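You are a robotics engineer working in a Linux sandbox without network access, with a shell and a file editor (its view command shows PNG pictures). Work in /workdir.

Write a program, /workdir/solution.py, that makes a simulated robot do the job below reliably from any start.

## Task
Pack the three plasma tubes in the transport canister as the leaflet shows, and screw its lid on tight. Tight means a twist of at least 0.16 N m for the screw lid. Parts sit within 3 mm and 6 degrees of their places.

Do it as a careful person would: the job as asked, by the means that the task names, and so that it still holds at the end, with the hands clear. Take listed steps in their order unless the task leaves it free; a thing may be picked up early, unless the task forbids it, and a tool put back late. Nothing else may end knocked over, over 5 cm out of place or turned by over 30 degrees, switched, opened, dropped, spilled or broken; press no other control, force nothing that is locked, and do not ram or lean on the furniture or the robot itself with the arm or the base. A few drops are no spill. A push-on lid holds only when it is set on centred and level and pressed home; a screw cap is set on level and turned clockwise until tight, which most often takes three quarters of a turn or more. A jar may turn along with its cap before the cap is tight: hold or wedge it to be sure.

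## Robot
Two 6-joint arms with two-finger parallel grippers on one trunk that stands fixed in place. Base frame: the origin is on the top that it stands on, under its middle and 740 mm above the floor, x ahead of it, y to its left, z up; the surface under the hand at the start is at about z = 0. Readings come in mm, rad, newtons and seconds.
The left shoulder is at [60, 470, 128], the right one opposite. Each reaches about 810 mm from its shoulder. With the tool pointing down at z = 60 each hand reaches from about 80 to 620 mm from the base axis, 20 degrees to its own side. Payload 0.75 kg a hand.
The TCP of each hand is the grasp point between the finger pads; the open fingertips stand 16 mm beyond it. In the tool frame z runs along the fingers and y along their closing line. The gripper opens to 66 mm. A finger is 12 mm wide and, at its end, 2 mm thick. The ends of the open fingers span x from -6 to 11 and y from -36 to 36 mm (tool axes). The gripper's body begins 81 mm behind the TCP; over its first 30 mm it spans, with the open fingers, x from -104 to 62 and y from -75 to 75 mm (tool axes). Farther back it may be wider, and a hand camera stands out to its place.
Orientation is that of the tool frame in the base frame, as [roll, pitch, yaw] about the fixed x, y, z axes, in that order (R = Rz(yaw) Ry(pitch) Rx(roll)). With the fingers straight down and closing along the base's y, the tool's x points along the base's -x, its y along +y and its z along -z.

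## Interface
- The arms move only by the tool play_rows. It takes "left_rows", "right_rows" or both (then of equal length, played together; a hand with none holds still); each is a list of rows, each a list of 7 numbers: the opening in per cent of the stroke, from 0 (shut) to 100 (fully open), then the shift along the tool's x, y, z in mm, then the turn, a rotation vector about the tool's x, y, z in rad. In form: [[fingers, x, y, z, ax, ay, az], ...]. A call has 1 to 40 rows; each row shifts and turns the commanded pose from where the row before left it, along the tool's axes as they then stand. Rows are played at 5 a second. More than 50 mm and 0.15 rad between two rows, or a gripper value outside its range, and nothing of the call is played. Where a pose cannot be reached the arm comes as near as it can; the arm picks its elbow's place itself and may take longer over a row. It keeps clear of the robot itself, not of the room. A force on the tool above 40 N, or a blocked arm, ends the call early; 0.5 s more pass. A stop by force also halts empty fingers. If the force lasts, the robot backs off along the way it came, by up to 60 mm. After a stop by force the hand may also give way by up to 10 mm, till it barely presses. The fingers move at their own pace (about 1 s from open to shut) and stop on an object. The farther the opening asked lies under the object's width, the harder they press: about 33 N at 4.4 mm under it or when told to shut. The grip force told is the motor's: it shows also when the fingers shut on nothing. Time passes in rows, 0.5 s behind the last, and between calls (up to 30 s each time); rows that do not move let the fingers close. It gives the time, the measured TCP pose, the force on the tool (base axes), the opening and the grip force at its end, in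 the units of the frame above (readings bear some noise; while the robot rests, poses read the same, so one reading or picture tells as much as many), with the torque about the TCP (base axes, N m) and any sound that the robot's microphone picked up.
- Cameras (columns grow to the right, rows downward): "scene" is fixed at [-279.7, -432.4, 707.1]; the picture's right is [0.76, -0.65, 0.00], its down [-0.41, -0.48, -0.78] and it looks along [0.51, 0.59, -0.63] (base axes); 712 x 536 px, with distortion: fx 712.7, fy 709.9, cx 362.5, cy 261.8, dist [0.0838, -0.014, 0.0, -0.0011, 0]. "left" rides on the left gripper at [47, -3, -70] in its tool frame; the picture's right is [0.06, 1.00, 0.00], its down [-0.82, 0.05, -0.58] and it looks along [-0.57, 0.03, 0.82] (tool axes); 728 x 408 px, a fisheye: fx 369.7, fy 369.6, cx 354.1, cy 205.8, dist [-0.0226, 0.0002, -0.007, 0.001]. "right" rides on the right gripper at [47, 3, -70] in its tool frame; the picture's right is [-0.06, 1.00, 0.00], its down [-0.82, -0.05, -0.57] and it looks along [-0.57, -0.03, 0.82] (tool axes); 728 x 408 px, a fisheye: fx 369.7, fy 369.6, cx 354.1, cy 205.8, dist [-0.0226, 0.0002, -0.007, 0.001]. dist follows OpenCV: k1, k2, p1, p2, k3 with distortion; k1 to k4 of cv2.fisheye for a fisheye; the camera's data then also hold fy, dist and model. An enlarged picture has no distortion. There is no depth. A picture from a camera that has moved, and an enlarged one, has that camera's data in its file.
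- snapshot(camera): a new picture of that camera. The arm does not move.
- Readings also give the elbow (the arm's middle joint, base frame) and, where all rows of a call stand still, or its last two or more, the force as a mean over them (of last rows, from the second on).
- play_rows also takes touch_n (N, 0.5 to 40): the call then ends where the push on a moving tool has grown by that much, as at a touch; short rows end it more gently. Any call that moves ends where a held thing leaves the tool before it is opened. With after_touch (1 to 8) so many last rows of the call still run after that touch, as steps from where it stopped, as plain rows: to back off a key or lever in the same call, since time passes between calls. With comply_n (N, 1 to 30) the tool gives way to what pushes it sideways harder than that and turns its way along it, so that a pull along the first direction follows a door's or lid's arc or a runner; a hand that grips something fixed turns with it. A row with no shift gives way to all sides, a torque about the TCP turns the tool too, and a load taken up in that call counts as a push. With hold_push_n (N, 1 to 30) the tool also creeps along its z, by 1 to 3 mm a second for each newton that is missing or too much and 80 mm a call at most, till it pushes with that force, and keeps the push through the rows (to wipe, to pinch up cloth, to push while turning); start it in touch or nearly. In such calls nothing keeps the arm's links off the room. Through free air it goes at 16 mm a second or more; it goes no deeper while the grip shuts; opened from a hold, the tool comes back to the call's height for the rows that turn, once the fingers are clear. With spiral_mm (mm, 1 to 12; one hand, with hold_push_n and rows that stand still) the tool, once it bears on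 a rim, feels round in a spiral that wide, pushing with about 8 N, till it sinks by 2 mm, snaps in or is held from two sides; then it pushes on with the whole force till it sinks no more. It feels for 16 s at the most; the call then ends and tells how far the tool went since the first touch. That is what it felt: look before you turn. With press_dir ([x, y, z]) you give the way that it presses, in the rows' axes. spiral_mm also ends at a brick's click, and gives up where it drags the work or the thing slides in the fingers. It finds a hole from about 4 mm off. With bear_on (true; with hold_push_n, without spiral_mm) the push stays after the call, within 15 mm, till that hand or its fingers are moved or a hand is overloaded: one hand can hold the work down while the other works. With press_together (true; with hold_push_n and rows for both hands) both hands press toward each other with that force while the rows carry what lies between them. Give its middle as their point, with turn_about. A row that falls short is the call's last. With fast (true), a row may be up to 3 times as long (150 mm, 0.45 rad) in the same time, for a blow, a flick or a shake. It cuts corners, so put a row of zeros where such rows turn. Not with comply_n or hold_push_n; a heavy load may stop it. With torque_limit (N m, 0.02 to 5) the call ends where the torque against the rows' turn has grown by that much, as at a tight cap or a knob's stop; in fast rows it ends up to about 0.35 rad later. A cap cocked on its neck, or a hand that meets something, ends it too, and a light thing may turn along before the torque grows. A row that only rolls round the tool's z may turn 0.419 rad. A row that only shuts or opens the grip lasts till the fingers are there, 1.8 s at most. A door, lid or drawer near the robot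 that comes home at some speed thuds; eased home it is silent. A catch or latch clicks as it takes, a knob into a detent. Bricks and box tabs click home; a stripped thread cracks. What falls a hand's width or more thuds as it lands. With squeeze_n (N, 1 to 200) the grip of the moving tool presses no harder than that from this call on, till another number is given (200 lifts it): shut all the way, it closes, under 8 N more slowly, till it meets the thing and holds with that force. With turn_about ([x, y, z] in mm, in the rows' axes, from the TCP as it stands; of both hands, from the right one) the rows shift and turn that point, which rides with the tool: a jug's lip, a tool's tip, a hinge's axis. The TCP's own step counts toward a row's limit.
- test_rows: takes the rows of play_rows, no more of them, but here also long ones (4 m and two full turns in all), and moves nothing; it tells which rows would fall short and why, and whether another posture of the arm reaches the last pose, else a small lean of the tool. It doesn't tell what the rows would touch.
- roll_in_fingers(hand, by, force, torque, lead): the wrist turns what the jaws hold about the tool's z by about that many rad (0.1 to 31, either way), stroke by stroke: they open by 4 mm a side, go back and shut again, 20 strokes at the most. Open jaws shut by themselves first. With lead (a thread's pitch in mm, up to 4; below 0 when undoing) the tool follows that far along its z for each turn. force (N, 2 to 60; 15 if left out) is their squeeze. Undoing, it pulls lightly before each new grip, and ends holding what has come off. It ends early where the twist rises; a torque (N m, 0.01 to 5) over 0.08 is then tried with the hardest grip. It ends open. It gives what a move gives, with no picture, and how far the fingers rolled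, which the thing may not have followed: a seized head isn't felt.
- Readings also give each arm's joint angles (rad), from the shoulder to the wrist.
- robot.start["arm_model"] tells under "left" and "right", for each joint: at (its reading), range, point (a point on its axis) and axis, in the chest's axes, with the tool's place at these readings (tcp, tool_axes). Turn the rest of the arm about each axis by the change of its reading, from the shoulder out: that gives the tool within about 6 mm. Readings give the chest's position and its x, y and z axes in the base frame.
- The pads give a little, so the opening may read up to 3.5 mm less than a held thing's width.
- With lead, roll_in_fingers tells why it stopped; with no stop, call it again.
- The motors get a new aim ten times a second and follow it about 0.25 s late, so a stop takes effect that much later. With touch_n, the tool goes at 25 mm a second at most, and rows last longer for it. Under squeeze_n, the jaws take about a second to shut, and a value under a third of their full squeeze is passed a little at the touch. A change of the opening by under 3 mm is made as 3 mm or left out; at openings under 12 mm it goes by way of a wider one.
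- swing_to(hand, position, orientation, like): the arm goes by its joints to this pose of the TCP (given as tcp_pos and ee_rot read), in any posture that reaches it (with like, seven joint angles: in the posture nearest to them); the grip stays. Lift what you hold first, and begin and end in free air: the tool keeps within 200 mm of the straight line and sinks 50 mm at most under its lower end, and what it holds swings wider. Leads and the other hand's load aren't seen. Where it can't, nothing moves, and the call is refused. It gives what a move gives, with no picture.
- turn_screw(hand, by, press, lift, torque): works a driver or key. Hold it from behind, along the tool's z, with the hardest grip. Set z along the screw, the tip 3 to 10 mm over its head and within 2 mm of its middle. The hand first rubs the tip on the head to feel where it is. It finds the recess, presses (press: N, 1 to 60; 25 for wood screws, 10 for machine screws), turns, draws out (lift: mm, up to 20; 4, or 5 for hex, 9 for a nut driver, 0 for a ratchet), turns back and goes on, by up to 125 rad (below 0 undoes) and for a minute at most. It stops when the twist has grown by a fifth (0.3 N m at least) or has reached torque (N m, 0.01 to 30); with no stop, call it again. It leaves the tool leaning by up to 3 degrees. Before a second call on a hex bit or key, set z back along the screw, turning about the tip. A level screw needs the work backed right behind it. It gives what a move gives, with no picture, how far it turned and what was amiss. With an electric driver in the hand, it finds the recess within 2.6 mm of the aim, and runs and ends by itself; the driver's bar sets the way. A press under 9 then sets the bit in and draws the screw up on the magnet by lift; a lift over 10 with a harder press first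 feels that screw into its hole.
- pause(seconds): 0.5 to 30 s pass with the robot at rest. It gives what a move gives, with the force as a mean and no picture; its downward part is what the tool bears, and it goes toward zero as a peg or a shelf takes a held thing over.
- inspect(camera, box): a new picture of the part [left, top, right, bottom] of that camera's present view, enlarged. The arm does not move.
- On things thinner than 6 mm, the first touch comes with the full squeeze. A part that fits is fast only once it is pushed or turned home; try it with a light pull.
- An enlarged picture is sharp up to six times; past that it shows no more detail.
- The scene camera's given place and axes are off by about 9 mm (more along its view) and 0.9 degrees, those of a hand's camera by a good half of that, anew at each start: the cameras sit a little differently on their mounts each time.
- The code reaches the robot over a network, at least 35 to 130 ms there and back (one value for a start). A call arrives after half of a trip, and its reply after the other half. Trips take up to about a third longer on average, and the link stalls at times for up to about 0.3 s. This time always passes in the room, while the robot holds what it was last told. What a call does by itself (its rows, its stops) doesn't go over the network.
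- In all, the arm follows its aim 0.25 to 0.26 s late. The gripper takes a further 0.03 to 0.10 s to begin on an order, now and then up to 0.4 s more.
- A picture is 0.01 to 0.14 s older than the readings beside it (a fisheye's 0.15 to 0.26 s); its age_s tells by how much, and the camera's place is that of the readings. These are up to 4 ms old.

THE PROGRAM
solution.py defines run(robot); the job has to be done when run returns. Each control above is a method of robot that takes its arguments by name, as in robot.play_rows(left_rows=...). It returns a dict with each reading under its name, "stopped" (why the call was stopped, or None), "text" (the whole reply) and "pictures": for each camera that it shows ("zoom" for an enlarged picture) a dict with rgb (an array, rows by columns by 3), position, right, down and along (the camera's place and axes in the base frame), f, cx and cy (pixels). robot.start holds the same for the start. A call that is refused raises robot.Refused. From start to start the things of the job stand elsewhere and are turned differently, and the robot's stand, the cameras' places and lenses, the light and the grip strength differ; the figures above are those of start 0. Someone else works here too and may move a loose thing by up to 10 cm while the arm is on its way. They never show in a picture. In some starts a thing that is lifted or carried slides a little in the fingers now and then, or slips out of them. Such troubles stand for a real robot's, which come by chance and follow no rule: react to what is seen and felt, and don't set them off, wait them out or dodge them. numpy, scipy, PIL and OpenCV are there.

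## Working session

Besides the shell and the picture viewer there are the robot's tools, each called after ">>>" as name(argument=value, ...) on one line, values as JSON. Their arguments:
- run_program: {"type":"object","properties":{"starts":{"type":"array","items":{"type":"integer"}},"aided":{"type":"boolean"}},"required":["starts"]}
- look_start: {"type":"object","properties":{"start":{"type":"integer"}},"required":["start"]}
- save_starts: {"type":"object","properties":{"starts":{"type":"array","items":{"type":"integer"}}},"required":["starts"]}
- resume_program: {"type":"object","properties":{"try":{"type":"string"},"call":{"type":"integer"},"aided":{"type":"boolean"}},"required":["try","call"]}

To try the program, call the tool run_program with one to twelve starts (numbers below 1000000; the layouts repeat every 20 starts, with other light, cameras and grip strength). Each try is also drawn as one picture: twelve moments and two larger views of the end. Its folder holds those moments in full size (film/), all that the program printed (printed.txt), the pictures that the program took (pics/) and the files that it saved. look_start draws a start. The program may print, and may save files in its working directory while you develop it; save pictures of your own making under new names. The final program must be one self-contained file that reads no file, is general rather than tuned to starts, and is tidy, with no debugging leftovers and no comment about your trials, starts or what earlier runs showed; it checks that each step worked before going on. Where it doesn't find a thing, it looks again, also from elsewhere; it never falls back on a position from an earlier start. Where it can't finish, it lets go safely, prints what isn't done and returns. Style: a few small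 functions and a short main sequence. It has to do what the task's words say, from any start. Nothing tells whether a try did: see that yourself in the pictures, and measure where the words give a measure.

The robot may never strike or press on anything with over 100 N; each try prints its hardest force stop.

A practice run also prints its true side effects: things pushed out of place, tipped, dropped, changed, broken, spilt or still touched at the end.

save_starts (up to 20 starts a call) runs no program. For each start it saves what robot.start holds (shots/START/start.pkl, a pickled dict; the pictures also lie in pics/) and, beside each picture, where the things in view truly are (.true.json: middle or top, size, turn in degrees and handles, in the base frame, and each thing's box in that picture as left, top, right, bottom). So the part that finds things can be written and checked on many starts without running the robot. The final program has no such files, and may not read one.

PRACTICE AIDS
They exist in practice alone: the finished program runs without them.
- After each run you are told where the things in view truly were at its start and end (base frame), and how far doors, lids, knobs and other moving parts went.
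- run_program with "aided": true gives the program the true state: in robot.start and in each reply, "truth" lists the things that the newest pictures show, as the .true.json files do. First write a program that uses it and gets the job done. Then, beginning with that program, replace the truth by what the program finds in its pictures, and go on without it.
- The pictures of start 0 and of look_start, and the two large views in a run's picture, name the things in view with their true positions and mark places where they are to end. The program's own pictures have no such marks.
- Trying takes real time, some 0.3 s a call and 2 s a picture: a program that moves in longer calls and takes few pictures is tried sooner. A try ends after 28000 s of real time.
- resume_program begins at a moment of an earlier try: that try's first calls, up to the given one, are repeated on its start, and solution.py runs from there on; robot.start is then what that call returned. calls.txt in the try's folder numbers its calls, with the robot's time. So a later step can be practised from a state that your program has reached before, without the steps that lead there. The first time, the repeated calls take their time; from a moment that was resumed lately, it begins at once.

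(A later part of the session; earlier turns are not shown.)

```bash
cd /workdir; cat dev/p5_arm.py dev/p6_bench.py
```

```text
# ---------------------------------------------------------------- arms

def finger_corners(gap, side):
    """The tip's near, far and outer corner and a point on the inner and the outer edge."""
    corners = np.array([[9, -0.1, TIP], [-0.9, -0.1, TIP], [9.1, 1.45, TIP], [-10.3, 2.5, -10], [14, 13.8, -10]])
    return (corners + Y * gap / 2) * [1, side, 1]


def finger_edges(eye, gap):
    lists = []
    for side in (1, -1):
        near, far, outer, inner_edge, outer_edge = finger_corners(gap, side)
        lists += [line(eye, 0.85 * near + 0.15 * far, 0.9 * far + 0.1 * near, side * Y, DARK, 10),
                  line(eye, 0.95 * far + 0.05 * inner_edge, inner_edge, side * Y, DARK, 12),
                  line(eye, 0.95 * outer + 0.05 * outer_edge, outer_edge, -side * Y - X, DARK, 12)]
    return joined(*lists)


def finger_hull(gap, side):
    near, far, outer, inner_edge, outer_edge = finger_corners(gap, side)
    return np.array([near, far, outer, far + 2.6 * (inner_edge - far), outer + 2.4 * (outer_edge - outer)])


def loft(*sections):
    """Points that fill a body given by its sections: z, the least and most x, the least and most y."""
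    slices = [row for a, b in zip(sections, sections[1:]) for row in np.linspace(a, b, abs(a[0] - b[0]) // 8 + 2)]
    return np.array([[x, y, z] for z, x0, x1, y0, y1 in slices
                     for x in np.linspace(x0, x1, int(x1 - x0) // 10 + 2)
                     for y in np.linspace(y0, y1, int(y1 - y0) // 12 + 2)])


FINGER = loft((16, -1, 9, 0, 3), (-10, -10, 14, 2, 14), (-50, -28, 28, 0, 26), (-81, -28, 28, 0, 26))
BODY = np.vstack([loft((-81, -30, 30, -75, 75), (-100, -30, 30, -75, 75)),
                  loft((-95, -102, -30, -21, 21), (-116, -111, -30, -21, 21), (-134, -73, -70, -21, 21)),
                  loft((-66, 40, 56, -18, 18), (-82, 30, 68, -18, 18), (-100, 30, 60, -18, 18)),
                  surface([(34, -z) for z in range(110, 201, 15)], 12)])


def hand_points(gap):
    finger = FINGER + Y * gap / 2
    return np.vstack([finger, finger * [1, -1, 1], BODY])


def holding(part, pitch=0.0):
    """A part's pose in the tool frame: gripped from its top, or across its middle (a tube: its cap) at a pitch."""
    axes = downward(0, pitch).T
    if pitch == 0:
        return pose([PAD_X, 0, TIP - part.depth + part.half], axes)
    return pose(np.array([PAD_X, 0, TIP - min(0.5 * part.radius, 0.3 * part.half)]) - axes[:, 2] * part.patch, axes)


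def squashed_foam(eye, closing, gap):
    """The outline of the foam when the fingers press it flat along their closing line."""
    scale = np.eye(3) + (gap / (2 * FOAM.radius) - 1) * np.outer(closing, closing)
    model = outline(inv(scale) @ eye, FOAM.profile, FOAM.tint, 120)
    return Edges(model.points @ scale, unit(model.normals @ inv(scale)), model.tints)


def find_in_fingers(view, part, tool, held, gap):
    """Fit a part that may have slid in the fingers or swung about their closing line."""
    model = partial(squashed_foam, closing=held[1, :3], gap=gap) if part is FOAM else part.edges
    shifts = np.array([x * tool[:3, 0] - drop * Z for x in np.arange(-5, 5.1, 0.5) for drop in range(-12, 12)])
    pads = pose([PAD_X, 0, TIP - 6])
    swung = [tool @ nudged(pads, np.r_[0, 0, 0, 0, swing, 0]) @ inv(pads) @ held for swing in range(-36, 37, 3)]
    guesses = sorted((best_shift(view, model, guess, shifts, 0.8) for guess in swung), key=lambda guess: -guess[1])
    fits = [fit(view, model, guess, 1.5, 3, 1) for guess in [tool @ held] + [guess for guess, _ in guesses[:4]]]
    return max(fits, key=lambda found: found.share - norm((found.pose - tool @ held)[:3, 3]) / 200)


class Arm:
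    """One arm with its load, and what has been learnt about its joint offsets, friction and camera."""

    def __init__(self, robot, name):
        self.robot, self.name, self.side = robot, name, SIDES[name]
        self.offsets = np.zeros(6)
        self.mount = camera_mount(self.side)
        self.drag = np.zeros((2, 6))       # what the joints' friction has beyond its usual values
        self.opening = STROKE
        self.load = self.held = None
        self.note(robot.start)
        self.aim, self.adrift = self.q.copy(), True      # the commanded joints, and whether they are a guess

    def note(self, reply):
        axes = Rotation.from_euler("xyz", reply[self.name + "_ee_rot"]).as_matrix()
        self.bend = 1 if reply[self.name + "_joint angles"][5] > 0 else -1
        self.q = joints_for(self.side, pose(reply[self.name + "_tcp_pos"], axes), self.bend)
        self.gap = reply[self.name + "_finger_gap"]
        self.torque = reply[self.name + "_wrist_torque"][2]

    def call(self, control, **arguments):
        """Use a control of the robot and note its readings. Fails if it is cut short or the load is lost."""
        try:
            reply = control(**arguments)
        except self.robot.Refused as refusal:
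            raise Failed(f"the {self.name} arm refused: {refusal}") from None
        self.note(reply)
        stopped = reply["stopped"] or "out of reach" in reply["text"]
        if stopped:
            self.aim, self.adrift = self.q.copy(), True
            self.note(self.robot.pause(seconds=2))
        if self.load and self.gap < self.load.part.radius:
            lost, self.load = self.load, None
            raise Failed(f"the {lost.part.name} has left the fingers")
        if stopped:
            raise Failed(f"the {self.name} arm was stopped")

    def pose(self, q=None):
        return tool_pose(self.side, (self.q if q is None else q) + self.offsets)

    def joints(self, frame, bend=None):
        return joints_for(self.side, frame, bend or self.bend) - self.offsets

    def heading(self, place):
        """The direction from the shoulder to a place."""
        return np.arctan2(*(place - shoulder(self.side))[1::-1])

    def load_pose(self):
        return self.pose() @ self.held

    # ---- moving

    def play(self, rows, **options):
        """Play rows, then rest."""
        rows = [[100 * self.opening / STROKE, *map(float, row)] for row in [*rows, *np.zeros((4, 6))]]
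        for first in range(0, len(rows), 40):
            self.call(self.robot.play_rows, **{self.name + "_rows": rows[first:first + 40]}, **options)

    def rows_to(self, aim):
        """Rows that take the commanded joints to these values."""
        for count in itertools.count(2):
            frames = [tool_pose(self.side, q) for q in np.linspace(self.aim, aim, count)]
            steps = [inv(a) @ b for a, b in zip(frames, frames[1:])]
            rows = [np.r_[step[:3, 3], turn_of(step[:3, :3])] for step in steps]
            if all(norm(row[:3]) < 45 and norm(row[3:]) < 0.135 for row in rows):
                self.aim = aim
                return rows

    def drive(self, path, free=True):
        """Go through joint values, leading each joint's command by what its friction takes."""
        rows, last, way = [], self.q.copy(), np.zeros(6)
        for q in np.clip(path, JOINT_LOW, JOINT_HIGH):
            moving, (back, on) = np.abs(q - last) > 0.001, friction(q) + self.drag
            way, last = np.where(moving, q - last, way), np.where(moving, q, last)
            rows += self.rows_to(np.where(moving, q + np.where(way > 0, on, back), self.aim))
        self.play(rows)
        if free and not self.adrift:
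            self.drag += 0.15 * np.clip(last - self.q, -0.01, 0.01) * [way < 0, way > 0]

    def swing(self, q):
        """Command joint values outright."""
        frame, self.adrift = tool_pose(self.side, q), False
        self.call(self.robot.swing_to, hand=self.name, position=frame[:3, 3].tolist(), like=np.insert(q, 2, 0).tolist(),
                  orientation=Rotation.from_matrix(frame[:3, :3]).as_euler("xyz").tolist())
        self.aim = q

    def sweep(self, goal):
        """Go straight to joint values. Rows cannot lead through a straight wrist, so that bit is swung."""
        start = self.q.copy()
        if start[4] * goal[4] < 0:
            near, far = (start + (goal - start) * np.clip((bent - start[4]) / (goal[4] - start[4]), 0, 1)
                         for bent in (0.3 * self.bend, -0.3 * self.bend))
            self.sweep(near)
            self.swing(far)
            start = far
        self.drive(np.linspace(start, goal, int(np.abs((goal - start) * [2, 2, 2, 1, 1, 1]).max() / 0.12) + 2)[1:])
        if self.adrift:
            self.swing(self.aim)

    def move(self, goal, step=25.0, free=True):
        """Go to a pose in a straight line. It is not free if the hand may touch something."""
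        start = self.pose()
        swing, shift = turn_of(start[:3, :3].T @ goal[:3, :3]), goal[:3, 3] - start[:3, 3]
        count = int(max(norm(shift) / step, norm(swing) / 0.1)) + 1
        self.drive([self.joints(pose(start[:3, 3] + t * shift, start[:3, :3] @ turn(t * swing)))
                    for t in np.arange(1, count + 1) / count], free)

    def settle(self, goal):
        """Move to a pose and correct what the soft joints leave."""
        for tolerance in 0.7, 0.7, 0.8, 0.8, 1, 1, 1.5, 3:
            self.move(goal)
            if norm((self.pose() - goal)[:3, 3] * [1, 1, 0.5]) < tolerance:
                return
        raise Failed(f"the {self.name} hand does not get to its place")

    def descend(self, goal):
        """Go down to a pose in short stages; gives False as soon as something holds the hand up."""
        drop = max((self.pose() - goal)[2, 3], 1)
        for above in np.linspace(drop, 0, int(drop / 9) + 2)[1:]:
            self.move(shifted(goal, above * Z), 4, free=False)
            if (self.pose() - goal)[2, 3] > above + max(4, drop / 5):
                return False
        return True

    def press(self, frames, force):
        """Go through poses while pushing down: the soft joints are aimed beyond them by what gives the force."""
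        levers = np.array([(self.pose(self.q + dq) - self.pose())[2, 3] for dq in 1e-5 * np.eye(6)]) / 1e-2
        extra, (back, on) = -force * levers / STIFFNESS, friction(self.q) + self.drag
        lead = (back + on) / 2
        if force:
            lead[1:3] = np.where(extra > 0, on, back)[1:3]
        self.adrift = True
        self.play([row for frame in frames for row in self.rows_to(self.joints(frame) + lead + extra)])

    def relax(self):
        self.press([self.pose()], 0)

    def roll_to(self, joint):
        """Roll the wrist alone."""
        self.play(self.rows_to(np.r_[self.aim[:5], joint]))

    def grip(self, squeeze):
        self.opening = 0.0
        self.play([], squeeze_n=squeeze)

    def open(self, opening=STROKE):
        self.load, self.opening = None, opening
        if abs(self.gap - opening) > 2:
            self.play([])

    # ---- looking

    def picture(self, centre, radius):
        """An enlarged picture of a ball given in the tool frame."""
        lens = self.robot.start["pictures"][self.name]
        p = apply(inv(self.mount), centre)
        u, v = np.array([lens["cx"], lens["cy"]]) + lens["f"] * angle(p, Z) * unit(p[:2])
        half = max(lens["f"] * np.arctan(radius / norm(p)), 55)
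        height, width = lens["rgb"].shape[:2]
        u, v = np.clip(u, 0, width), np.clip(v, 0, height)
        tall = max(min(0.6 * half, v, height - v), 16)
        box = [max(u - half, 0), max(v - tall, 0), min(u + half, width), min(v + tall, height)]
        return self.robot.inspect(camera=self.name, box=[int(b) for b in box])["pictures"]["zoom"]

    def look(self, centre, radius):
        """A view of a ball given in the base frame."""
        picture = self.picture(apply(inv(self.pose()), centre), radius)
        view = View(picture, self.pose() @ self.mount)
        for side in (1, -1):
            view.hide(apply(self.pose(), finger_hull(self.gap, side)))
        return view

    def find_mount(self):
        """Find where the camera sits from where it sees the open fingers."""
        given = camera_mount(self.side)
        view = View(self.picture(np.array([0, 0, 12.0]), 52), given)
        model = partial(finger_edges, gap=self.gap)
        shifts = np.mgrid[-11:11.1, -11:11.1, -18:18.1:2].reshape(3, -1).T @ view.axes.T
        found = fit(view, model, best_shift(view, model, pose(), shifts, 0.8)[0], 2, 0.1, 0.3)
        if found.share < 0.7:
            raise Failed(f"the {self.name} camera does not see its fingers")
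        self.mount = inv(found.pose) @ given

    def calibrate(self, sightings):
        """Find the joint offsets that make sightings (joints, canister in the tool frame) agree; gives its pose."""
        def unknowns(x):
            return x[:6] * DEG, nudged(pose(Z * TIP), np.r_[0, 0, 0, x[9:]]) @ pose(-Z * TIP)

        def misfit(x):
            offsets, twist = unknowns(x)
            seen = np.array([tool_pose(self.side, q + offsets) @ twist @ held for q, held in sightings])
            return np.r_[x[:6] / [1, 0.7, 0.7, 3, 2.5, 1.5], (x[8] - CANISTER.half) / 1.5, x[9:] / 0.4,
                         (seen[:, :3, 3] - x[6:9]).ravel() / 0.4, seen[:, :2, 2].ravel() / (0.2 * DEG)]
        best = least_squares(misfit, np.zeros(12))
        if np.abs(best.fun[10:]).max() > 6:
            raise Failed("the views of the canister do not agree")
        self.offsets, twist = unknowns(best.x)
        return pose(best.x[6:9]), twist


# ---------------------------------------------------------------- the bench: what lies where, and room to move

Solid = namedtuple("Solid", "pose radius half")
Plan = namedtuple("Plan", "cost frames bend")
YAWS = np.arange(24) * np.pi / 12
SAFE_HEIGHT = 118.0                        # over everything on the table but the lid on the canister
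BOARD_HEIGHT = 14.0
VANTAGES = [(80, 230, 0, -0.2), (110, 90, 0, -0.1), (190, 300, np.pi / 2, -0.3), (200, 150, 0, 0.15)]
REACH = 525.0                              # from a shoulder, for a tool that points down over the canister


def post(low, high, radius):
    low, high = np.array(low, float), np.array(high, float)
    return Solid(pose((low + high) / 2, turn_onto(Z, high - low)), radius, norm(high - low) / 2)


STAND = [post([0, 0, 0], [0, 0, 80], 46), post([-15, 0, 80], [-130, 0, 440], 32)]
STAND += [post([60, y, 0], [60, y, top], radius) for y in (470, -470) for radius, top in ((105, 22), (66, 175))]


def gap_to(solid, points):
    local = apply(inv(solid.pose), points)
    return np.maximum(norm(local[..., :2], axis=-1) - solid.radius, np.abs(local[..., 2]) - solid.half)


def corners(solid):
    return apply(solid.pose, surface([(solid.radius, z) for z in np.linspace(-solid.half, solid.half, 9)], 24))


def gap_to_robot(points):
    """How far points are from the room that the arms leave round their feet and the stand."""
    feet = [norm(points - [60, y, 30], axis=1).min() - 120 for y in (470, -470)]
    return min(*feet, *(gap_to(solid, points).min() - 10 for solid in STAND[:2]))


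def gap_to_leaflet(points):
    """How far points are before the slope on which the leaflet can stand at the nearest."""
    return np.min(0.8 * (235 - points[:, 0]) + 0.6 * points[:, 2])


def in_reach(places, margin=0.0):
    """Whether both hands can work over the canister at these places, clear of the stand and the leaflet."""
    far = np.max([norm((places - shoulder(side))[..., :2], axis=-1) for side in (1, -1)], 0)
    return (far < REACH - margin) & (places[..., 0] > 100 + margin) & (places[..., 0] < 220 - margin)


class Thing:
    """A part of the job: the ways in which it may lie about, and its pose while that is known."""

    def __init__(self, side, *lies):
        self.side, self.lies, self.lie, self.pose = side, lies, lies[0], None

    @property
    def part(self):
        return self.lie.part

    @property
    def place(self):
        return self.pose[:3, 3]

    def note(self, frame):
        """Note a pose that was seen; what can only stand upright is taken to do so."""
        patch = self.part.patch * Z
        self.pose = pose(apply(frame, patch) - patch) if len(self.lie.axes) == 1 else frame


class Bench:
    """The arms and the things on the table."""

    def __init__(self, robot):
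        self.left, self.right = Arm(robot, "left"), Arm(robot, "right")
        self.canister, self.lid = Thing(1, LOOSE_CANISTER), Thing(1, LOOSE_LID, LID_ON_CANISTER, LID_ON_TUBES)
        self.pad, self.foam = Thing(-1, LOOSE_PAD, PAD_ON_RIM), Thing(-1, LOOSE_FOAM, FOAM_ON_RIM)
        self.tubes = [Thing(-1, STANDING_TUBE, FALLEN_TUBE, TUBE_ON_FOAM) for _ in range(3)]
        self.things = [self.canister, *self.tubes, self.pad, self.foam, self.lid]
        self.rack, self.covered = [], np.zeros(TABLE.shape[:2], bool)
        self.packed, self.holes = [], pose()
        self.visited, self.shunned = pose(), []    # the last pose gone to, and those after which a step failed

    def arms(self, side):
        """Both arms, the one on that side first."""
        return [self.left, self.right][::-1 if side > 0 else 1]

    def filled(self):
        """How many of the foam's holes hold a tube."""
        return sum(tube in self.packed for tube in self.tubes)

    def contents(self, canister):
        """What stands out of the canister when it has that pose."""
        if self.foam not in self.packed or canister is None:
            return []
        rim = canister[:3, 3] + CANISTER.half * Z
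        return [post(rim, rim + 8 * Z, 22.5)] + [post(rim, rim + 39 * Z, 20)] * (self.filled() > 0)

    def solids(self, but=None, rack=True):
        """What is in the way, apart from a thing that is being dealt with."""
        things = [Solid(thing.pose, thing.part.radius, thing.part.half) for thing in self.things
                  if thing.pose is not None and thing is not but]
        return things + self.contents(self.canister.pose) * (but is not self.canister) + self.rack * rack + STAND

    # ---- room

    def floor(self, points):
        """The height of the table or a board under points."""
        i, j = np.moveaxis(np.clip((points - TABLE[0, 0])[..., :2] / 2, 0, np.array(TABLE.shape[:2]) - 1), -1, 0)
        return BOARD_HEIGHT * self.covered[i.astype(int), j.astype(int)]

    def rate(self, arm, frames, bend, opening, but):
        """The cost of working in these poses: it grows near joint limits, other things and earlier failures."""
        joints = np.array([arm.joints(frame, bend) for frame in frames])
        ease = min(map(slack, joints))
        if ease < 0 or np.abs(joints - joints[0]).max() > 1.5:
            return np.inf
        points = np.vstack([apply(frame, hand_points(opening)) for frame in frames])
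        room = min((gap_to(solid, points).min() for solid in self.solids(but)
                    if gap_to(solid, frames[0][:3, 3]) < 220), default=np.inf)
        room = min(room, gap_to_robot(points))
        if min(room, points[:, 2].min()) < -1:
            return np.inf
        return (4 * np.exp(-room / 5) + min(np.exp(-(points[:, 2] - self.floor(points)).min() / 3), 4)
                + min(np.exp(-gap_to_leaflet(points) / 15), 4) + np.exp(-ease / 0.15)
                + 0.1 * np.abs(joints[0] - arm.q)[3:].sum() + (bend < 0)
                + sum(np.exp(-norm((frames[0] - old) * [1, 1, 1, 0.015]) / 0.6) for old in self.shunned))

    def choose(self, arm, options, opening, but=None):
        """The cheapest of some options, each a list of poses that belong together."""
        return min((Plan(self.rate(arm, frames, bend, opening, but), frames, bend)
                    for frames in options for bend in (1, -1)), key=lambda plan: plan.cost)

    def free_place(self, thing, near, allowed):
        """The nearest of the allowed places where a thing can stand on the bare table."""
        room = 2 * np.minimum(cv2.distanceTransform((~self.covered).astype(np.uint8), cv2.DIST_L2, 5), 100)
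        for solid in self.solids(thing):
            room = np.minimum(room, gap_to(solid, TABLE + 20 * Z) - 25)
        cost = norm((TABLE - near)[..., :2], axis=-1) + 10 * np.maximum(thing.part.size + 4 - room, 0)
        return TABLE[allowed][np.argmin(cost[allowed])]

    # ---- travelling

    def travel(self, arm, goal, bend=1):
        """Go to a pose by a way on which the hand and its load pass over everything and round the stand."""
        points = np.vstack([hand_points(arm.gap)[::3]] + ([arm.load.part.hull(arm.held)] if arm.load else []))
        safe = max([SAFE_HEIGHT] + [solid.pose[2, 3] + solid.half + 10 for solid in self.solids()[:-len(STAND)]])
        routes = []
        for height, detour in itertools.product(range(130, 330, 10), (0, 0.15, 0.3)):
            ends = [shifted(frame, Z * max(height - frame[2, 3], 0)) for frame in (arm.pose(), goal)]
            first, last = arm.joints(ends[0]), arm.joints(ends[1], bend)
            path = np.linspace(first, last, 20) - detour * np.eye(6)[0]
            swept = np.vstack([apply(arm.pose(q), points) for q in path])
            room = min(swept[:, 2].min() - safe, gap_to_leaflet(swept), gap_to_robot(swept) - 5)
            routes.append((min(room, 0) - height / 50 - 10 * detour, ends[0], [path[0], path[-1]] * (detour > 0) + [last]))
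        _, above, stations = max(routes, key=lambda route: route[0])
        if norm(above - arm.pose()) > 1:
            arm.move(above)
        for joints in stations:
            arm.sweep(joints)
        if norm((goal - arm.pose())[:3, 3]) > 5:
            arm.move(goal)

    def park(self, arm):
        goal = pose([190, -380 * arm.side, 240], downward(0))
        if norm(goal - arm.pose()) > 30:
            self.travel(arm, goal)

    def go(self, arm, goal, bend=1):
        """Travel, with the other arm out of the way."""
        self.visited = goal
        self.park(self.arms(-arm.side)[0])
        self.travel(arm, goal, bend)

    def go_best(self, arm, options, opening, purpose, but=None):
        """Go to the first pose of the best option, and give all its poses."""
        plan = self.choose(arm, options, opening, but)
        if plan.cost == np.inf:
            raise Failed(f"the {arm.name} hand has no room to {purpose}")
        self.go(arm, plan.frames[0], plan.bend)
        return plan.frames

    # ---- looking

    def look(self, arm, centre, radius, but=None):
        """A view of a ball, without what the load and nearer things hide of it."""
        view = arm.look(centre, radius)
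        for solid in self.solids(but):
            if norm((solid.pose[:3, 3] - view.eye)[:2]) < norm((centre - view.eye)[:2]) and gap_to(solid, centre) > 15:
                view.hide(corners(solid))
        if arm.load:
            view.hide(arm.load.part.hull(arm.load_pose()))
        return view

    def locate(self, view, thing, part, guess, reach):
        """Fit a thing's edges within reach of a guess, but for those that its contents hide."""
        fits, hidden = [], view.hidden
        for height in range(-12, 13, 4):
            view.hidden = hidden.copy()
            start, _ = best_shift(view, part.edges, guess, grid(reach, 1.5, (height,)))
            for solid in self.contents(start) if thing is self.canister else []:
                view.hide(corners(solid))
            fits.append(refine(view, part, start))
        found = max(fits, key=lambda found: found.share - abs((found.pose - guess)[2, 3]) / 200)
        return right_way_up(view, part, found)

    def track(self, arm, thing, reach=20):
        """Look at a thing that is about where it was, and note its pose. Fails if it is not there."""
        view = self.look(arm, thing.place, thing.part.size + reach, thing)
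        found = self.locate(view, thing, thing.part, thing.pose, reach)
        if found.share < 0.6 or found.visible < 0.35:
            thing.pose = None
            raise Failed(f"the {thing.part.name} is not where it was")
        thing.note(found.pose)
        return found.pose

    def examine(self, arm, thing, lie, spot, yaws, reach=24):
        """Take a closer look at a spot, and note the thing's pose if it lies there."""
        options = [[viewpoint(spot, yaw, pitch)] for yaw in yaws for pitch in (0, -0.3)]
        plan = self.choose(arm, options, STROKE)
        if plan.cost < np.inf:
            self.go(arm, plan.frames[0], plan.bend)
            view = self.look(arm, spot, lie.part.size + reach, thing)
            found = self.locate(view, thing, lie.part, scan(view, lie, spot, reach), 12)
            patch = apply(found.pose, lie.part.patch * Z)
            alone = lie.perched or all(gap_to(solid, patch) > 0 for solid in self.solids(rack=False))
            if alone and found.share > 0.75 and found.visible > 0.45 and abs(patch[2] - lie.height) < 0.7 * reach:
                thing.lie = lie
                thing.note(found.pose)

    def overview(self, arm, vantage):
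        x, y, yaw, pitch = vantage
        self.go(arm, pose([x, -y * arm.side, 250], downward(yaw * arm.side, pitch)))
        arm.open()
        return arm.look(np.array([150, -0.8 * y * arm.side, 0]), 330)

    def hide_known(self, view):
        for solid in self.solids(rack=False):
            view.hide(corners(solid), 2)

    def likely_spots(self, view, lie):
        if lie.perched and self.canister.pose is not None:
            return [self.canister.place * [1, 1, 0] + lie.height * Z]
        self.hide_known(view)
        return spots(view, lie)

    def find(self, things, arms=None, reach=24):
        """Search the table with an empty hand, from one vantage point after the other."""
        for number, vantage in enumerate(VANTAGES):
            for arm in [arm for arm in arms or self.arms(things[0].side) if not arm.load]:
                if all(thing.pose is not None for thing in things):
                    return
                view = self.overview(arm, vantage)
                for thing, lie in [(thing, lie) for thing in things for lie in thing.lies]:
                    for spot in self.likely_spots(view, lie)[:2 + number] if thing.pose is None else []:
                        yaws = arm.heading(spot) + arm.side * (-0.6, 0.6, -1.8, 1.8)[number] + np.array([-0.6, 0, 0.6])
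                        if thing.pose is None:
                            self.examine(arm, thing, lie, spot, yaws, reach)
        missing = [thing.part.name for thing in things if thing.pose is None]
        if missing:
            raise Failed("not found: " + ", ".join(missing))


def viewpoint(place, yaw, pitch, height=150):
    """A pose of the tool from which its camera sees a place well."""
    axes = downward(yaw, pitch)
    start = place + 30 * axes[:, 0]
    return pose(start + axes[:, 2] * (max(height, place[2] + 75) - start[2]) / axes[2, 2], axes)
```

```bash
cd /workdir; cat dev/p7_handle.py dev/p8_pack.py dev/main.py
```

```text
# ---------------------------------------------------------------- getting ready

def retry(step, bench, *arguments, times=8):
    """Do a step; where it fails, say so and do it again from the state it left, in another way if there is one."""
    bench.shunned = []
    for _ in range(times - 1):
        try:
            return step(bench, *arguments)
        except Failed as problem:
            print(f"{problem}; trying again")
            bench.shunned.append(bench.visited)
    return step(bench, *arguments)


def find_mount(bench, arm, vantages):
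    x, y, yaw, pitch = next(vantages)
    bench.travel(arm, pose([x, -y * arm.side, 250], downward(yaw * arm.side, pitch)))
    arm.find_mount()


def calibrate(bench, arm):
    """Look at the canister from several sides and make the arm's model agree with that; gives its place."""
    canister, sightings = bench.canister, []
    canister.pose = None
    bench.find([canister], [arm], reach=56)
    for yaw, pitch in (0, -0.3), (-0.9, -0.3), (-1.5, 0), (0.9, -0.3), (0, -0.6), (0.5, 0), (-0.5, -0.55):
        frame = viewpoint(canister.place + 10 * Z, arm.heading(canister.place) + arm.side * yaw, pitch, 140)
        if bench.rate(arm, [frame], 1, STROKE, None) < np.inf:
            bench.go(arm, frame)
            sightings.append((arm.q.copy(), inv(arm.pose()) @ bench.track(arm, canister, 16 if sightings else 36)))
            canister.pose, twist = arm.calibrate(sightings)
    if len(sightings) < 3:
        raise Failed(f"the {arm.name} hand gets too few views of the canister")
    arm.mount = twist @ arm.mount
    return canister.place


def agree(bench, places):
    """Correct the first joints, so that both arms see the canister in the same place."""
    if norm(places[0] - places[1]) < 30:
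        bench.canister.note(pose(np.mean(places, 0)))
        for arm, place in zip(bench.arms(1), places):
            arm.offsets[0] += arm.side * (arm.heading(bench.canister.place) - arm.heading(place))


def survey(bench):
    """Calibrate both arms, and find the parts, the rack and the boards."""
    for arm in bench.left, bench.right:
        retry(find_mount, bench, arm, iter(VANTAGES), times=len(VANTAGES))
    agree(bench, [retry(calibrate, bench, arm, times=4) for arm in bench.arms(1)])
    for arm in bench.arms(-1):
        bench.find([thing for thing in bench.things if thing.side == arm.side])
        view = bench.overview(arm, VANTAGES[0])
        bench.hide_known(view)
        bench.covered |= boards(view) & (TABLE[..., 1] * arm.side < 40)
    bench.rack = [post(tube.place * [1, 1, 0], tube.place * [1, 1, 0] + 38 * Z, 25)
                  for tube in bench.tubes if tube.part is RACKED_TUBE]


# ---------------------------------------------------------------- picking up and putting down

def standoff(part, held):
    """The shift back along the fingers that brings their tips clear of a part."""
    return pose(-Z * (TIP + 8 - part.hull(held)[:, 2].min()))


def approach(part, frame, held):
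    """The poses for gripping a part: to look from, to start from, to grip in and to lift to."""
    grip = frame @ inv(held)
    start = grip @ standoff(part, held)
    return [start @ pose([12, 0, -25]), start, grip, shifted(grip, 60 * Z)]


def grasp(bench, arm, thing, held, plan):
    arm.open(thing.part.opening)
    bench.go(arm, plan.frames[0], plan.bend)
    close_on(bench, arm, thing, held, plan)


def close_on(bench, arm, thing, held, plan):
    """Look at a thing once more, and shut the fingers on it."""
    part, before = thing.part, thing.pose
    bench.track(arm, thing)
    if angle(before[:3, 2], thing.pose[:3, 2]) > 12 * DEG or norm(before[:3, 3] - thing.place) > 15:
        raise Failed(f"the {part.name} lies differently")
    _, start, grip, _ = approach(part, realigned(plan.frames[2] @ held, thing.pose), held)
    arm.settle(start)
    arm.move(grip, 8, free=False)
    arm.grip(part.squeeze)
    if not 1.2 * part.radius < arm.gap < 2 * part.radius + 4:
        let_go(arm, part, held)
        raise Failed(f"the fingers missed the {part.name}")


def let_go(arm, part, held):
    """Open the fingers and draw them back. If the canister's mouth keeps them from opening, lift them out first."""
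    arm.open(part.opening)
    for _ in range(4):
        if arm.gap < min(part.opening, 2 * CANISTER.radius) - 3:
            arm.open(arm.gap - 4)
            arm.move(shifted(arm.pose(), 3 * Z), free=False)
            arm.open(part.opening)
    arm.move(arm.pose() @ standoff(part, held) @ pose(-5 * Z), 12, free=False)


def pry(arm):
    """Rock the lid just above its board, in case it sticks on the board's ring."""
    foot = arm.load_pose() @ pose(-LID.half * Z)
    hand = inv(foot) @ arm.pose()
    for tilt in (0, 0), (13, 0), (-13, 0), (0, 13), (0, -13), (0, 0):
        arm.move(shifted(nudged(foot, np.r_[0, 0, 0, tilt, 0]) @ hand, 8 * Z), free=False)


def take(bench, arm, thing, held, plan):
    """Grip a thing and lift it a little."""
    grasp(bench, arm, thing, held, plan)
    frame, arm.load, arm.held, thing.pose = thing.pose, thing, held, None
    if thing.part is LID and 5 < LID.foot(frame) < 25 and frame[2, 2] > 0.95:
        pry(arm)
    if thing.part is RACKED_TUBE:
        thing.lie = FALLEN_TUBE
        arm.move(arm.pose() @ pose(-20 * Z), 6, free=False)
    arm.move(shifted(arm.pose(), 18 * Z), 8, free=False)


def check_load(arm):
    """See how the load sits in the fingers."""
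    part = arm.load.part
    view = arm.look(arm.load_pose()[:3, 3], part.size + 14)
    found = find_in_fingers(view, part, arm.pose(), arm.held, arm.gap)
    if found.share > 0.6:
        arm.held = realigned(arm.held, inv(arm.pose()) @ found.pose)
    return found.share > 0.6


def ways_to_stand(part, place, arm, held):
    """The options for putting a load on the table: upright if it can be, else on its side."""
    tilt = 0 if held[2, 2] < -0.3 and part is not TUBE else np.pi / 2 * np.sign(held[0, 2])
    axes = turn(-Y * tilt)
    frames = [pose(place, turn(Z * yaw) @ axes) for yaw in YAWS]
    frames = [shifted(frame, -part.foot(frame) * Z) @ inv(held) for frame in frames]
    return [[shifted(frame, 30 * Z), frame, frame @ standoff(part, held)] for frame in frames]


def stand(arm):
    """Lower the load onto the table and let go of it."""
    thing = arm.load
    check_load(arm)
    arm.descend(shifted(arm.pose(), -thing.part.foot(arm.load_pose()) * Z))
    arm.relax()
    thing.note(arm.load_pose())
    let_go(arm, thing.part, arm.held)


def put_down(bench, arm, place):
    thing = arm.load
    options = ways_to_stand(thing.part, place, arm, arm.held)
    bench.go_best(arm, options, thing.part.opening, f"put the {thing.part.name} down")
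    stand(arm)


def plan_grasp(bench, arms, thing, pitches, next_options):
    """The arm, hold and plan for the best grasp after which one of next_options(arm, held) is possible."""
    best = None, None, Plan(np.inf, None, 1)
    for arm in arms:
        for pitch in pitches:
            held = holding(thing.part, pitch * DEG)
            options = [approach(thing.part, thing.pose @ spin(yaw), held) for yaw in YAWS]
            plan = bench.choose(arm, options, thing.part.opening, thing)
            if plan.cost < best[2].cost:
                cost = plan.cost + bench.choose(arm, next_options(arm, held), thing.part.opening, thing).cost
                best = min(best, (arm, held, plan._replace(cost=cost + abs(pitch) / 40)), key=lambda way: way[2].cost)
        if best[0]:
            break
    return best


def spare_place(bench, thing, near):
    """A free place near another where the nearer arm can turn a thing over."""
    out = norm((TABLE - shoulder(-np.sign(near[1])))[..., :2], axis=-1)
    return bench.free_place(thing, near, (out > 230) & (out < 420) & (TABLE[..., 0] > 70) & (TABLE[..., 0] < 230))


def turn_up(bench, thing):
    """Pick a thing up and set it down again, nearer to upright."""
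    place = spare_place(bench, thing, thing.place)
    for pitches in (0, 15, -15, 30, -30, 45, -45, 60, -60), (120, -120, 135, -135, 150, -150), (90, -90):
        arm, held, plan = plan_grasp(bench, bench.arms(-thing.place[1]), thing, pitches,
                                     partial(ways_to_stand, thing.part, place))
        if arm:
            take(bench, arm, thing, held, plan)
            return put_down(bench, arm, place)
    raise Failed(f"no hand gets at the {thing.part.name}")


def fetch(bench, thing):
    """Get a thing into a hand so that it can go into or onto the canister; gives the arm."""
    for _ in range(4):
        for arm in [arm for arm in bench.arms(1) if arm.load is thing]:
            if bench.choose(arm, ways_in(bench, thing, arm, arm.held), arm.gap, bench.canister).cost < np.inf:
                return arm
            put_down(bench, arm, spare_place(bench, thing, arm.load_pose()[:3, 3]))
        bench.find([thing])
        pitches = (30, 45, 60) if thing.part is TUBE else (0,)
        arm, held, plan = plan_grasp(bench, bench.arms(-thing.place[1]), thing, pitches,
                                     partial(ways_in, bench, thing))
        if arm:
            take(bench, arm, thing, held, plan)
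            return arm
        turn_up(bench, thing)
    raise Failed(f"the {thing.part.name} does not stay upright")


def ready_canister(bench):
    """Make sure that the canister's place is known, and move it to where both hands can work over it."""
    canister = bench.canister
    for arm in bench.arms(1):
        if arm.load is canister:
            stand(arm)
    bench.find([canister])
    if not in_reach(canister.place):
        goal = pose(bench.free_place(canister, canister.place, in_reach(TABLE, 12)) + CANISTER.half * Z)
        held = holding(CANISTER)
        options = [approach(CANISTER, canister.pose @ spin(yaw), held) + [goal @ spin(yaw) @ inv(held)] for yaw in YAWS]
        plans = [(bench.choose(arm, options, STROKE, canister), arm) for arm in bench.arms(1) if not arm.load]
        plan, arm = min(plans, key=lambda pair: pair[0].cost)
        if plan.cost == np.inf:
            return
        take(bench, arm, canister, held, plan)
        arm.move(shifted(plan.frames[-1], 18 * Z), 10)
        stand(arm)


# ---------------------------------------------------------------- packing

HOMES = {PAD.name: PAD_HOME, FOAM.name: FOAM_HOME, TUBE.name: TUBE_HOME}
LOWEST_TIPS = {PAD.name: 64, FOAM.name: 68, TUBE.name: 103}      # clear of the rim and of the other tubes
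FOAM_LEAN = pose([FOAM.radius - 4, 0, -FOAM.half], turn(18 * DEG * Y)) @ pose([-FOAM.radius, 0, FOAM.half])
TIGHT = 0.36                               # N m: twice what is asked, to be safe from the wrist's friction
WOUND_BACK = 2.6                           # the wrist's roll at the start of a stroke on the lid


def inside(bench, thing, height):
    """The point at a height over the canister's foot, on the line along which a thing goes in."""
    point = bench.canister.place + (height - CANISTER.half) * Z
    if thing in bench.tubes:
        point += apply(bench.holes, HOLES[bench.filled() - (thing in bench.packed)]) * [1, 1, 0]
    return point


def entry_height(bench, thing):
    return FOAM_HOME + FOAM.half if thing in bench.tubes else 2 * CANISTER.half


def carry_height(bench):
    """The height of a load's foot at which it clears what stands in the canister, even if it slides a little."""
    return TUBE_HOME + TUBE.half + 28 if bench.filled() else SAFE_HEIGHT


def ways_in(bench, thing, arm, held):
    """The options for bringing a thing in: the poses to look at the canister from, and at the entry."""
    part, entry, options = thing.part, inside(bench, thing, entry_height(bench, thing)), []
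    for yaw in [arm.heading(entry) + WOUND_BACK] if thing is bench.lid else YAWS:
        upright = pose(entry + part.half * Z, turn(Z * yaw))
        frames = [upright @ inv(held)] + [upright @ FOAM_LEAN @ inv(held)] * (part is FOAM)
        for side in 1, -1:
            beside = pose(entry, frames[0][:3, :3]) @ pose(Y * side * max(3.8 * part.radius, 60))
            options.append([beside @ pose(Z * (carry_height(bench) - part.foot(beside @ held)) / beside[2, 2]), *frames])
    return options


def see_holes(bench, arm):
    """Find how the foam in the canister is turned, and see that the tubes packed so far are still in it."""
    view = bench.look(arm, inside(bench, bench.foam, 85), 45, bench.canister)
    foam = spun(view, shifted(bench.holes, inside(bench, bench.foam, FOAM_HOME)), bench.filled())
    if any(purple_caps(view, foam)[:bench.filled()] < 0.3):
        raise Failed("a packed tube is not seen in the canister")
    bench.holes = pose(axes=foam[:3, :3])


def bring_over(bench, arm):
    """Bring the load to just over its entry, by what the camera sees of it and of the canister.

    Gives the tool's pose as a function of the height of the load's foot.
    """
    thing, held, holes = arm.load, arm.held, bench.holes
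    options = ways_in(bench, thing, arm, held)
    frames = bench.go_best(arm, options, arm.gap, f"bring the {thing.part.name} in", bench.canister)
    if not check_load(arm) or angle(held[:3, 2], arm.held[:3, 2]) > 12 * DEG:
        raise Failed(f"the {thing.part.name} is not where it was in the fingers")
    bench.track(arm, bench.canister)
    if bench.foam in bench.packed:
        see_holes(bench, arm)
    if thing in bench.tubes and angle(holes[:3, 0], bench.holes[:3, 0]) > 15 * DEG:
        raise Failed("the foam insert has turned")

    def at(foot, stance=FOAM_LEAN if thing is bench.foam else pose()):
        upright = pose(inside(bench, thing, foot + thing.part.half), (frames[1] @ held)[:3, :3])
        return upright @ stance @ inv(arm.held)
    arm.move(at(carry_height(bench)))
    arm.move(at(entry_height(bench, thing) + 14))
    arm.settle(at(entry_height(bench, thing) + 4))
    return at


def lower(arm, goal):
    """Lower the load; if it catches on the way, lift it again."""
    start = arm.pose()
    if not arm.descend(goal):
        arm.move(shifted(start, 10 * Z), 8, free=False)
        raise Failed(f"the {arm.load.part.name} caught on the way in")


def insert(bench, arm):
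    """Put the load in as deep as the fingers can go, and let it slide the rest of the way."""
    thing, at = arm.load, bring_over(bench, arm)
    if thing is bench.foam:                # it fits closely: dip one edge in, then stand it up against the wall
        lower(arm, at(entry_height(bench, thing) - 5))
        at = partial(at, stance=pose(2.5 * X))
        arm.move(at(entry_height(bench, thing) - 6), 2, free=False)
    tips = apply(at(0), hand_points(arm.gap))[:, 2].min() - inside(bench, thing, 0)[2]
    lower(arm, at(max(LOWEST_TIPS[thing.part.name] - tips, HOMES[thing.part.name] - thing.part.half)))
    let_go(arm, thing.part, arm.held)


def pad_excess(bench, arm):
    """How far over its place the pad's yellow ends on the canister's far wall; None if there is none."""
    view = bench.look(arm, bench.canister.place, 55, bench.canister)
    away = np.arctan2(*(bench.canister.place - view.eye)[1::-1]) + np.linspace(-0.5, 0.5, 9)
    heights = np.arange(10, 80.0)
    wall = np.array([inside(bench, bench.pad, height) + 23 * around(away) for height in heights])
    yellow = np.median(np.nan_to_num(view.tint_at(wall, YELLOW)), 1)
    fall = yellow[:-6] - yellow[6:]
    return heights[np.argmax(fall)] + 3 - PAD_HOME - PAD.half if fall.max() > 0.15 else None


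def top_excess(bench, arm, thing):
    """How far over its place the foam or the last tube stands; None if it is not there."""
    view, part = bench.look(arm, inside(bench, thing, 90), 50, bench.canister), thing.part
    home, yaws = inside(bench, thing, HOMES[part.name]), np.arange(0, 120 if part is FOAM else 1, 12) * DEG

    def top(eye):
        model = part.edges(eye)
        return only(model, model.points[:, 2] > 22)
    for heights, shift, tilt in ([-1, 1], 1.5, 1), (range(6, 45, 6), 4, 8):
        fits = [fit(view, top, shifted(spin(yaw), home + up * Z), shift, tilt) for up in heights for yaw in yaws]
        found = max(fits, key=lambda found: found.share)
        if found.share > 0.7:
            return (apply(found.pose, part.half * Z) - home - part.half * Z) @ view.axes[:, 1] / view.axes[2, 1]
    return None


def excess(bench, thing):
    """Look into the canister, again from elsewhere if need be: how far over its place does a thing stand?"""
    bench.find([bench.canister])
    place = inside(bench, thing, 45 if thing is bench.pad else 75)
    pitches = (0.1,) if thing is bench.pad else (-0.45, -0.3)
    for turns, arm in itertools.product([(0, -0.3, 0.3, -0.9, 0.9), (-0.6, 0.6, -1.3, 1.3)], bench.arms(thing.side)):
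        facing = np.arctan2(*(bench.canister.place - place)[1::-1]) if thing in bench.tubes else arm.heading(place)
        plan = bench.choose(arm, [[viewpoint(place, facing + yaw, pitch)] for yaw in turns for pitch in pitches], STROKE)
        if plan.cost < np.inf:
            bench.go(arm, plan.frames[0], plan.bend)
            arm.open()
            bench.track(arm, bench.canister)
            high = pad_excess(bench, arm) if thing is bench.pad else top_excess(bench, arm, thing)
            if thing is bench.foam:
                see_holes(bench, arm)
            if high is not None:
                return high
    return None


def push_home(bench, thing, high):
    """Push a thing that stands too high down with the shut fingers, gently and while it gives way."""
    arm = bench.arms(thing.side)[0]
    top = inside(bench, thing, HOMES[thing.part.name] + thing.part.half + high + TIP)
    frames = [pose(top, downward(yaw)) @ pose(-PAD_X * X) for yaw in YAWS]
    arm.grip(5)
    bench.go_best(arm, [[shifted(frame, 22 * Z), frame] for frame in frames], 0, "push", bench.canister)
    start = arm.pose()
    arm.descend(shifted(start, -(high + 22) * Z))
    arm.move(start, free=False)


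def pack(bench, thing):
    """Put a thing in the canister, and see that it sits in its place."""
    if thing not in bench.packed:
        ready_canister(bench)
        arm = fetch(bench, thing)
        try:
            insert(bench, arm)
        except Failed as problem:
            if arm.load or norm((arm.load_pose()[:3, 3] - bench.canister.place)[:2]) > 45:
                raise
            print(f"{problem}; looking for it in the canister")
        bench.packed.append(thing)
    high = excess(bench, thing)
    if high is None or high > (22 if thing is bench.foam else 40):
        bench.packed.remove(thing)
        raise Failed(f"the {thing.part.name} is not in the canister")
    if high > 3 and thing is not bench.pad:     # the foam will push the pad down
        push_home(bench, thing, high)
        raise Failed(f"the {thing.part.name} stood {high:.0f} mm too high")


# ---------------------------------------------------------------- the lid

def stroke(bench, arm, held, middle, sweep):
    """Turn the lid clockwise while pressing it down, and let go of it."""
    axes = realigned(arm.pose() @ held, pose())[:3, :3]
    try:
        arm.press([pose(middle - THREAD * a * Z, turn(-Z * a) @ axes) @ inv(held)
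                   for a in np.linspace(0, sweep, int(sweep / 0.12))], 12)
    finally:
        bench.lid.note(arm.pose() @ held)
        arm.relax()
        let_go(arm, LID, held)


def set_lid_on(bench):
    """Set the lid on the canister, and start it on its thread."""
    lid = bench.lid
    if not any(arm.load for arm in bench.arms(1)):
        bench.find([lid])
    if lid.lie is LID_ON_CANISTER:
        return screw_on(bench, 5.4)
    ready_canister(bench)
    arm = fetch(bench, lid)
    if not arm.descend(bring_over(bench, arm)(LID_SET_ON - LID.half - 1)):
        check_load(arm)                    # it has slid down in the fingers, or the turn will centre it
    lid.lie = LID_ON_CANISTER
    stroke(bench, arm, arm.held, inside(bench, lid, LID_SET_ON), 5.4)


def screw_on(bench, sweep):
    """Take a new grip on the lid with the wrist wound back, and turn it further."""
    lid, held = bench.lid, holding(LID)
    lid.lies, bench.canister.pose = (LID_ON_CANISTER,), None     # from now on the lid stands for both
    bench.find([lid])
    for arm in bench.arms(1):
        frames = approach(LID, lid.pose @ spin(arm.heading(lid.place) + min(WOUND_BACK, sweep / 2)), held)
        plan = bench.choose(arm, [frames[:3]], STROKE, lid)
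        if plan.cost < np.inf:
            grasp(bench, arm, lid, held, plan)
            return stroke(bench, arm, held, lid.place, sweep)
    raise Failed("no hand gets at the lid on the canister")


def side_hold(lid, yaw):
    """The poses for holding the canister from the side, under the lid's rim: to look from, start from and grip in."""
    axes = downward(yaw, -57 * DEG)
    grip = pose(lid.place + (18 - LID_HOME) * Z, axes) @ pose([-PAD_X, 0, -10])
    return [shifted(grip @ pose(-55 * Z), 30 * Z), grip @ pose(-40 * Z), grip]


def plan_tightening(bench, held):
    """The best way for one hand to hold the canister while the other twists the lid from above."""
    lid, ways = bench.lid, []
    for holder, twister in bench.arms(1), bench.arms(-1):
        for yaw in holder.heading(lid.place) + np.linspace(-0.9, 0.9, 13):
            hold = bench.choose(holder, [side_hold(lid, yaw)], STROKE, lid)
            twist = bench.choose(twister, [approach(LID, lid.pose @ spin(yaw - np.pi), held)[:3]], STROKE, lid)
            ways.append((hold.cost + twist.cost + 2 * abs(yaw - holder.heading(lid.place)), holder, hold, twister, twist, yaw))
    cost, *way = min(ways, key=lambda way: way[0])
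    if cost == np.inf:
        raise Failed("there is no room to hold the canister")
    return way


def twist_tight(arm):
    """Turn the gripped lid in short strokes till the wrist's torque shows that it is tight; gives that torque."""
    steps = arm.aim[5] + arm.side * np.linspace(-0.125, 0.125, 13)
    arm.open()
    arm.roll_to(steps[0] - 0.05 * arm.side)
    arm.roll_to(steps[0])
    idle, peaks = arm.torque, []
    while len(peaks) < 60:
        arm.grip(LID.squeeze)
        peaks.append(0)
        for joint in steps[1:]:
            arm.roll_to(joint)
            peaks[-1] = max(peaks[-1], arm.torque - idle)
            if peaks[-1] > TIGHT:
                break
        arm.roll_to(arm.q[5])
        arm.open()
        if peaks[-1] > TIGHT or sum(peak > 0.7 * TIGHT for peak in peaks) > 3:     # or the fingers slip
            return peaks[-1]
        arm.roll_to(steps[0])
    raise Failed("the lid does not get tight")


def tighten(bench):
    """Hold the canister with one hand and twist the lid tight with the other."""
    lid, held = bench.lid, holding(LID._replace(depth=14))
    bench.find([lid])
    holder, hold, twister, twist, yaw = plan_tightening(bench, held)
    aside = shifted(twist.frames[0], 90 * around(yaw))
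    holder.open()
    twister.open()
    bench.go(holder, hold.frames[0], hold.bend)
    bench.track(holder, lid)
    _, start, grip = side_hold(lid, yaw)
    holder.settle(start)
    try:
        holder.move(grip, 8, free=False)
        holder.grip(LID.squeeze)
        if holder.gap < 1.7 * CANISTER.radius:
            raise Failed("the fingers missed the canister")
        holder.press([holder.pose()], 3)
        bench.travel(twister, aside, twist.bend)
        try:
            twister.move(twist.frames[0])
            close_on(bench, twister, lid, held, twist)
            return twist_tight(twister)
        finally:
            let_go(twister, LID, held)
            twister.move(aside)
            bench.park(twister)
    finally:
        holder.relax()
        holder.open()
        holder.move(start, 12, free=False)
        holder.move(hold.frames[0])


def check_lid(bench):
    """See that the lid sits level and all the way down."""
    lid, arm = bench.lid, bench.right
    bench.find([lid])
    options = [[viewpoint(lid.place, arm.heading(lid.place) + yaw, -0.4)] for yaw in np.arange(-1, 1.1, 0.5)]
    bench.go_best(arm, options, STROKE, "look at the lid")
    seen = bench.track(arm, lid)
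    if seen[2, 3] > LID_HOME + 4 or angle(seen[:3, 2], Z) > 5 * DEG:
        raise Failed("the lid is not screwed down level")


def clear_hands(bench):
    """Put down whatever is still held, and take both hands away."""
    for arm in bench.arms(-1):
        if arm.load:
            put_down(bench, arm, spare_place(bench, arm.load, arm.load_pose()[:3, 3]))
        bench.park(arm)
        arm.open()


# ---------------------------------------------------------------- the job

def run(robot):
    bench = Bench(robot)
    steps = [("find the parts", survey),
             ("put the pad in", pack, bench.pad),
             ("put the foam insert in", pack, bench.foam),
             *((f"put tube {number} in", pack, tube) for number, tube in enumerate(bench.tubes, 1)),
             ("set the lid on", set_lid_on),
             ("screw the lid further", screw_on, 5.4),
             ("screw the lid down", screw_on, 2.4),
             ("tighten the lid", tighten),
             ("check the lid", check_lid)]
    try:
        while steps:
            _, step, *arguments = steps[0]
            retry(step, bench, *arguments)
            steps.pop(0)
        print("The canister is packed and its lid is tight.")
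    except Failed as problem:
        print(f"Stopped: {problem}. Not done: " + "; ".join(step[0] for step in steps) + ".")
    try:
        retry(clear_hands, bench)
    except Failed as problem:
        print(f"The hands are not clear: {problem}.")
```

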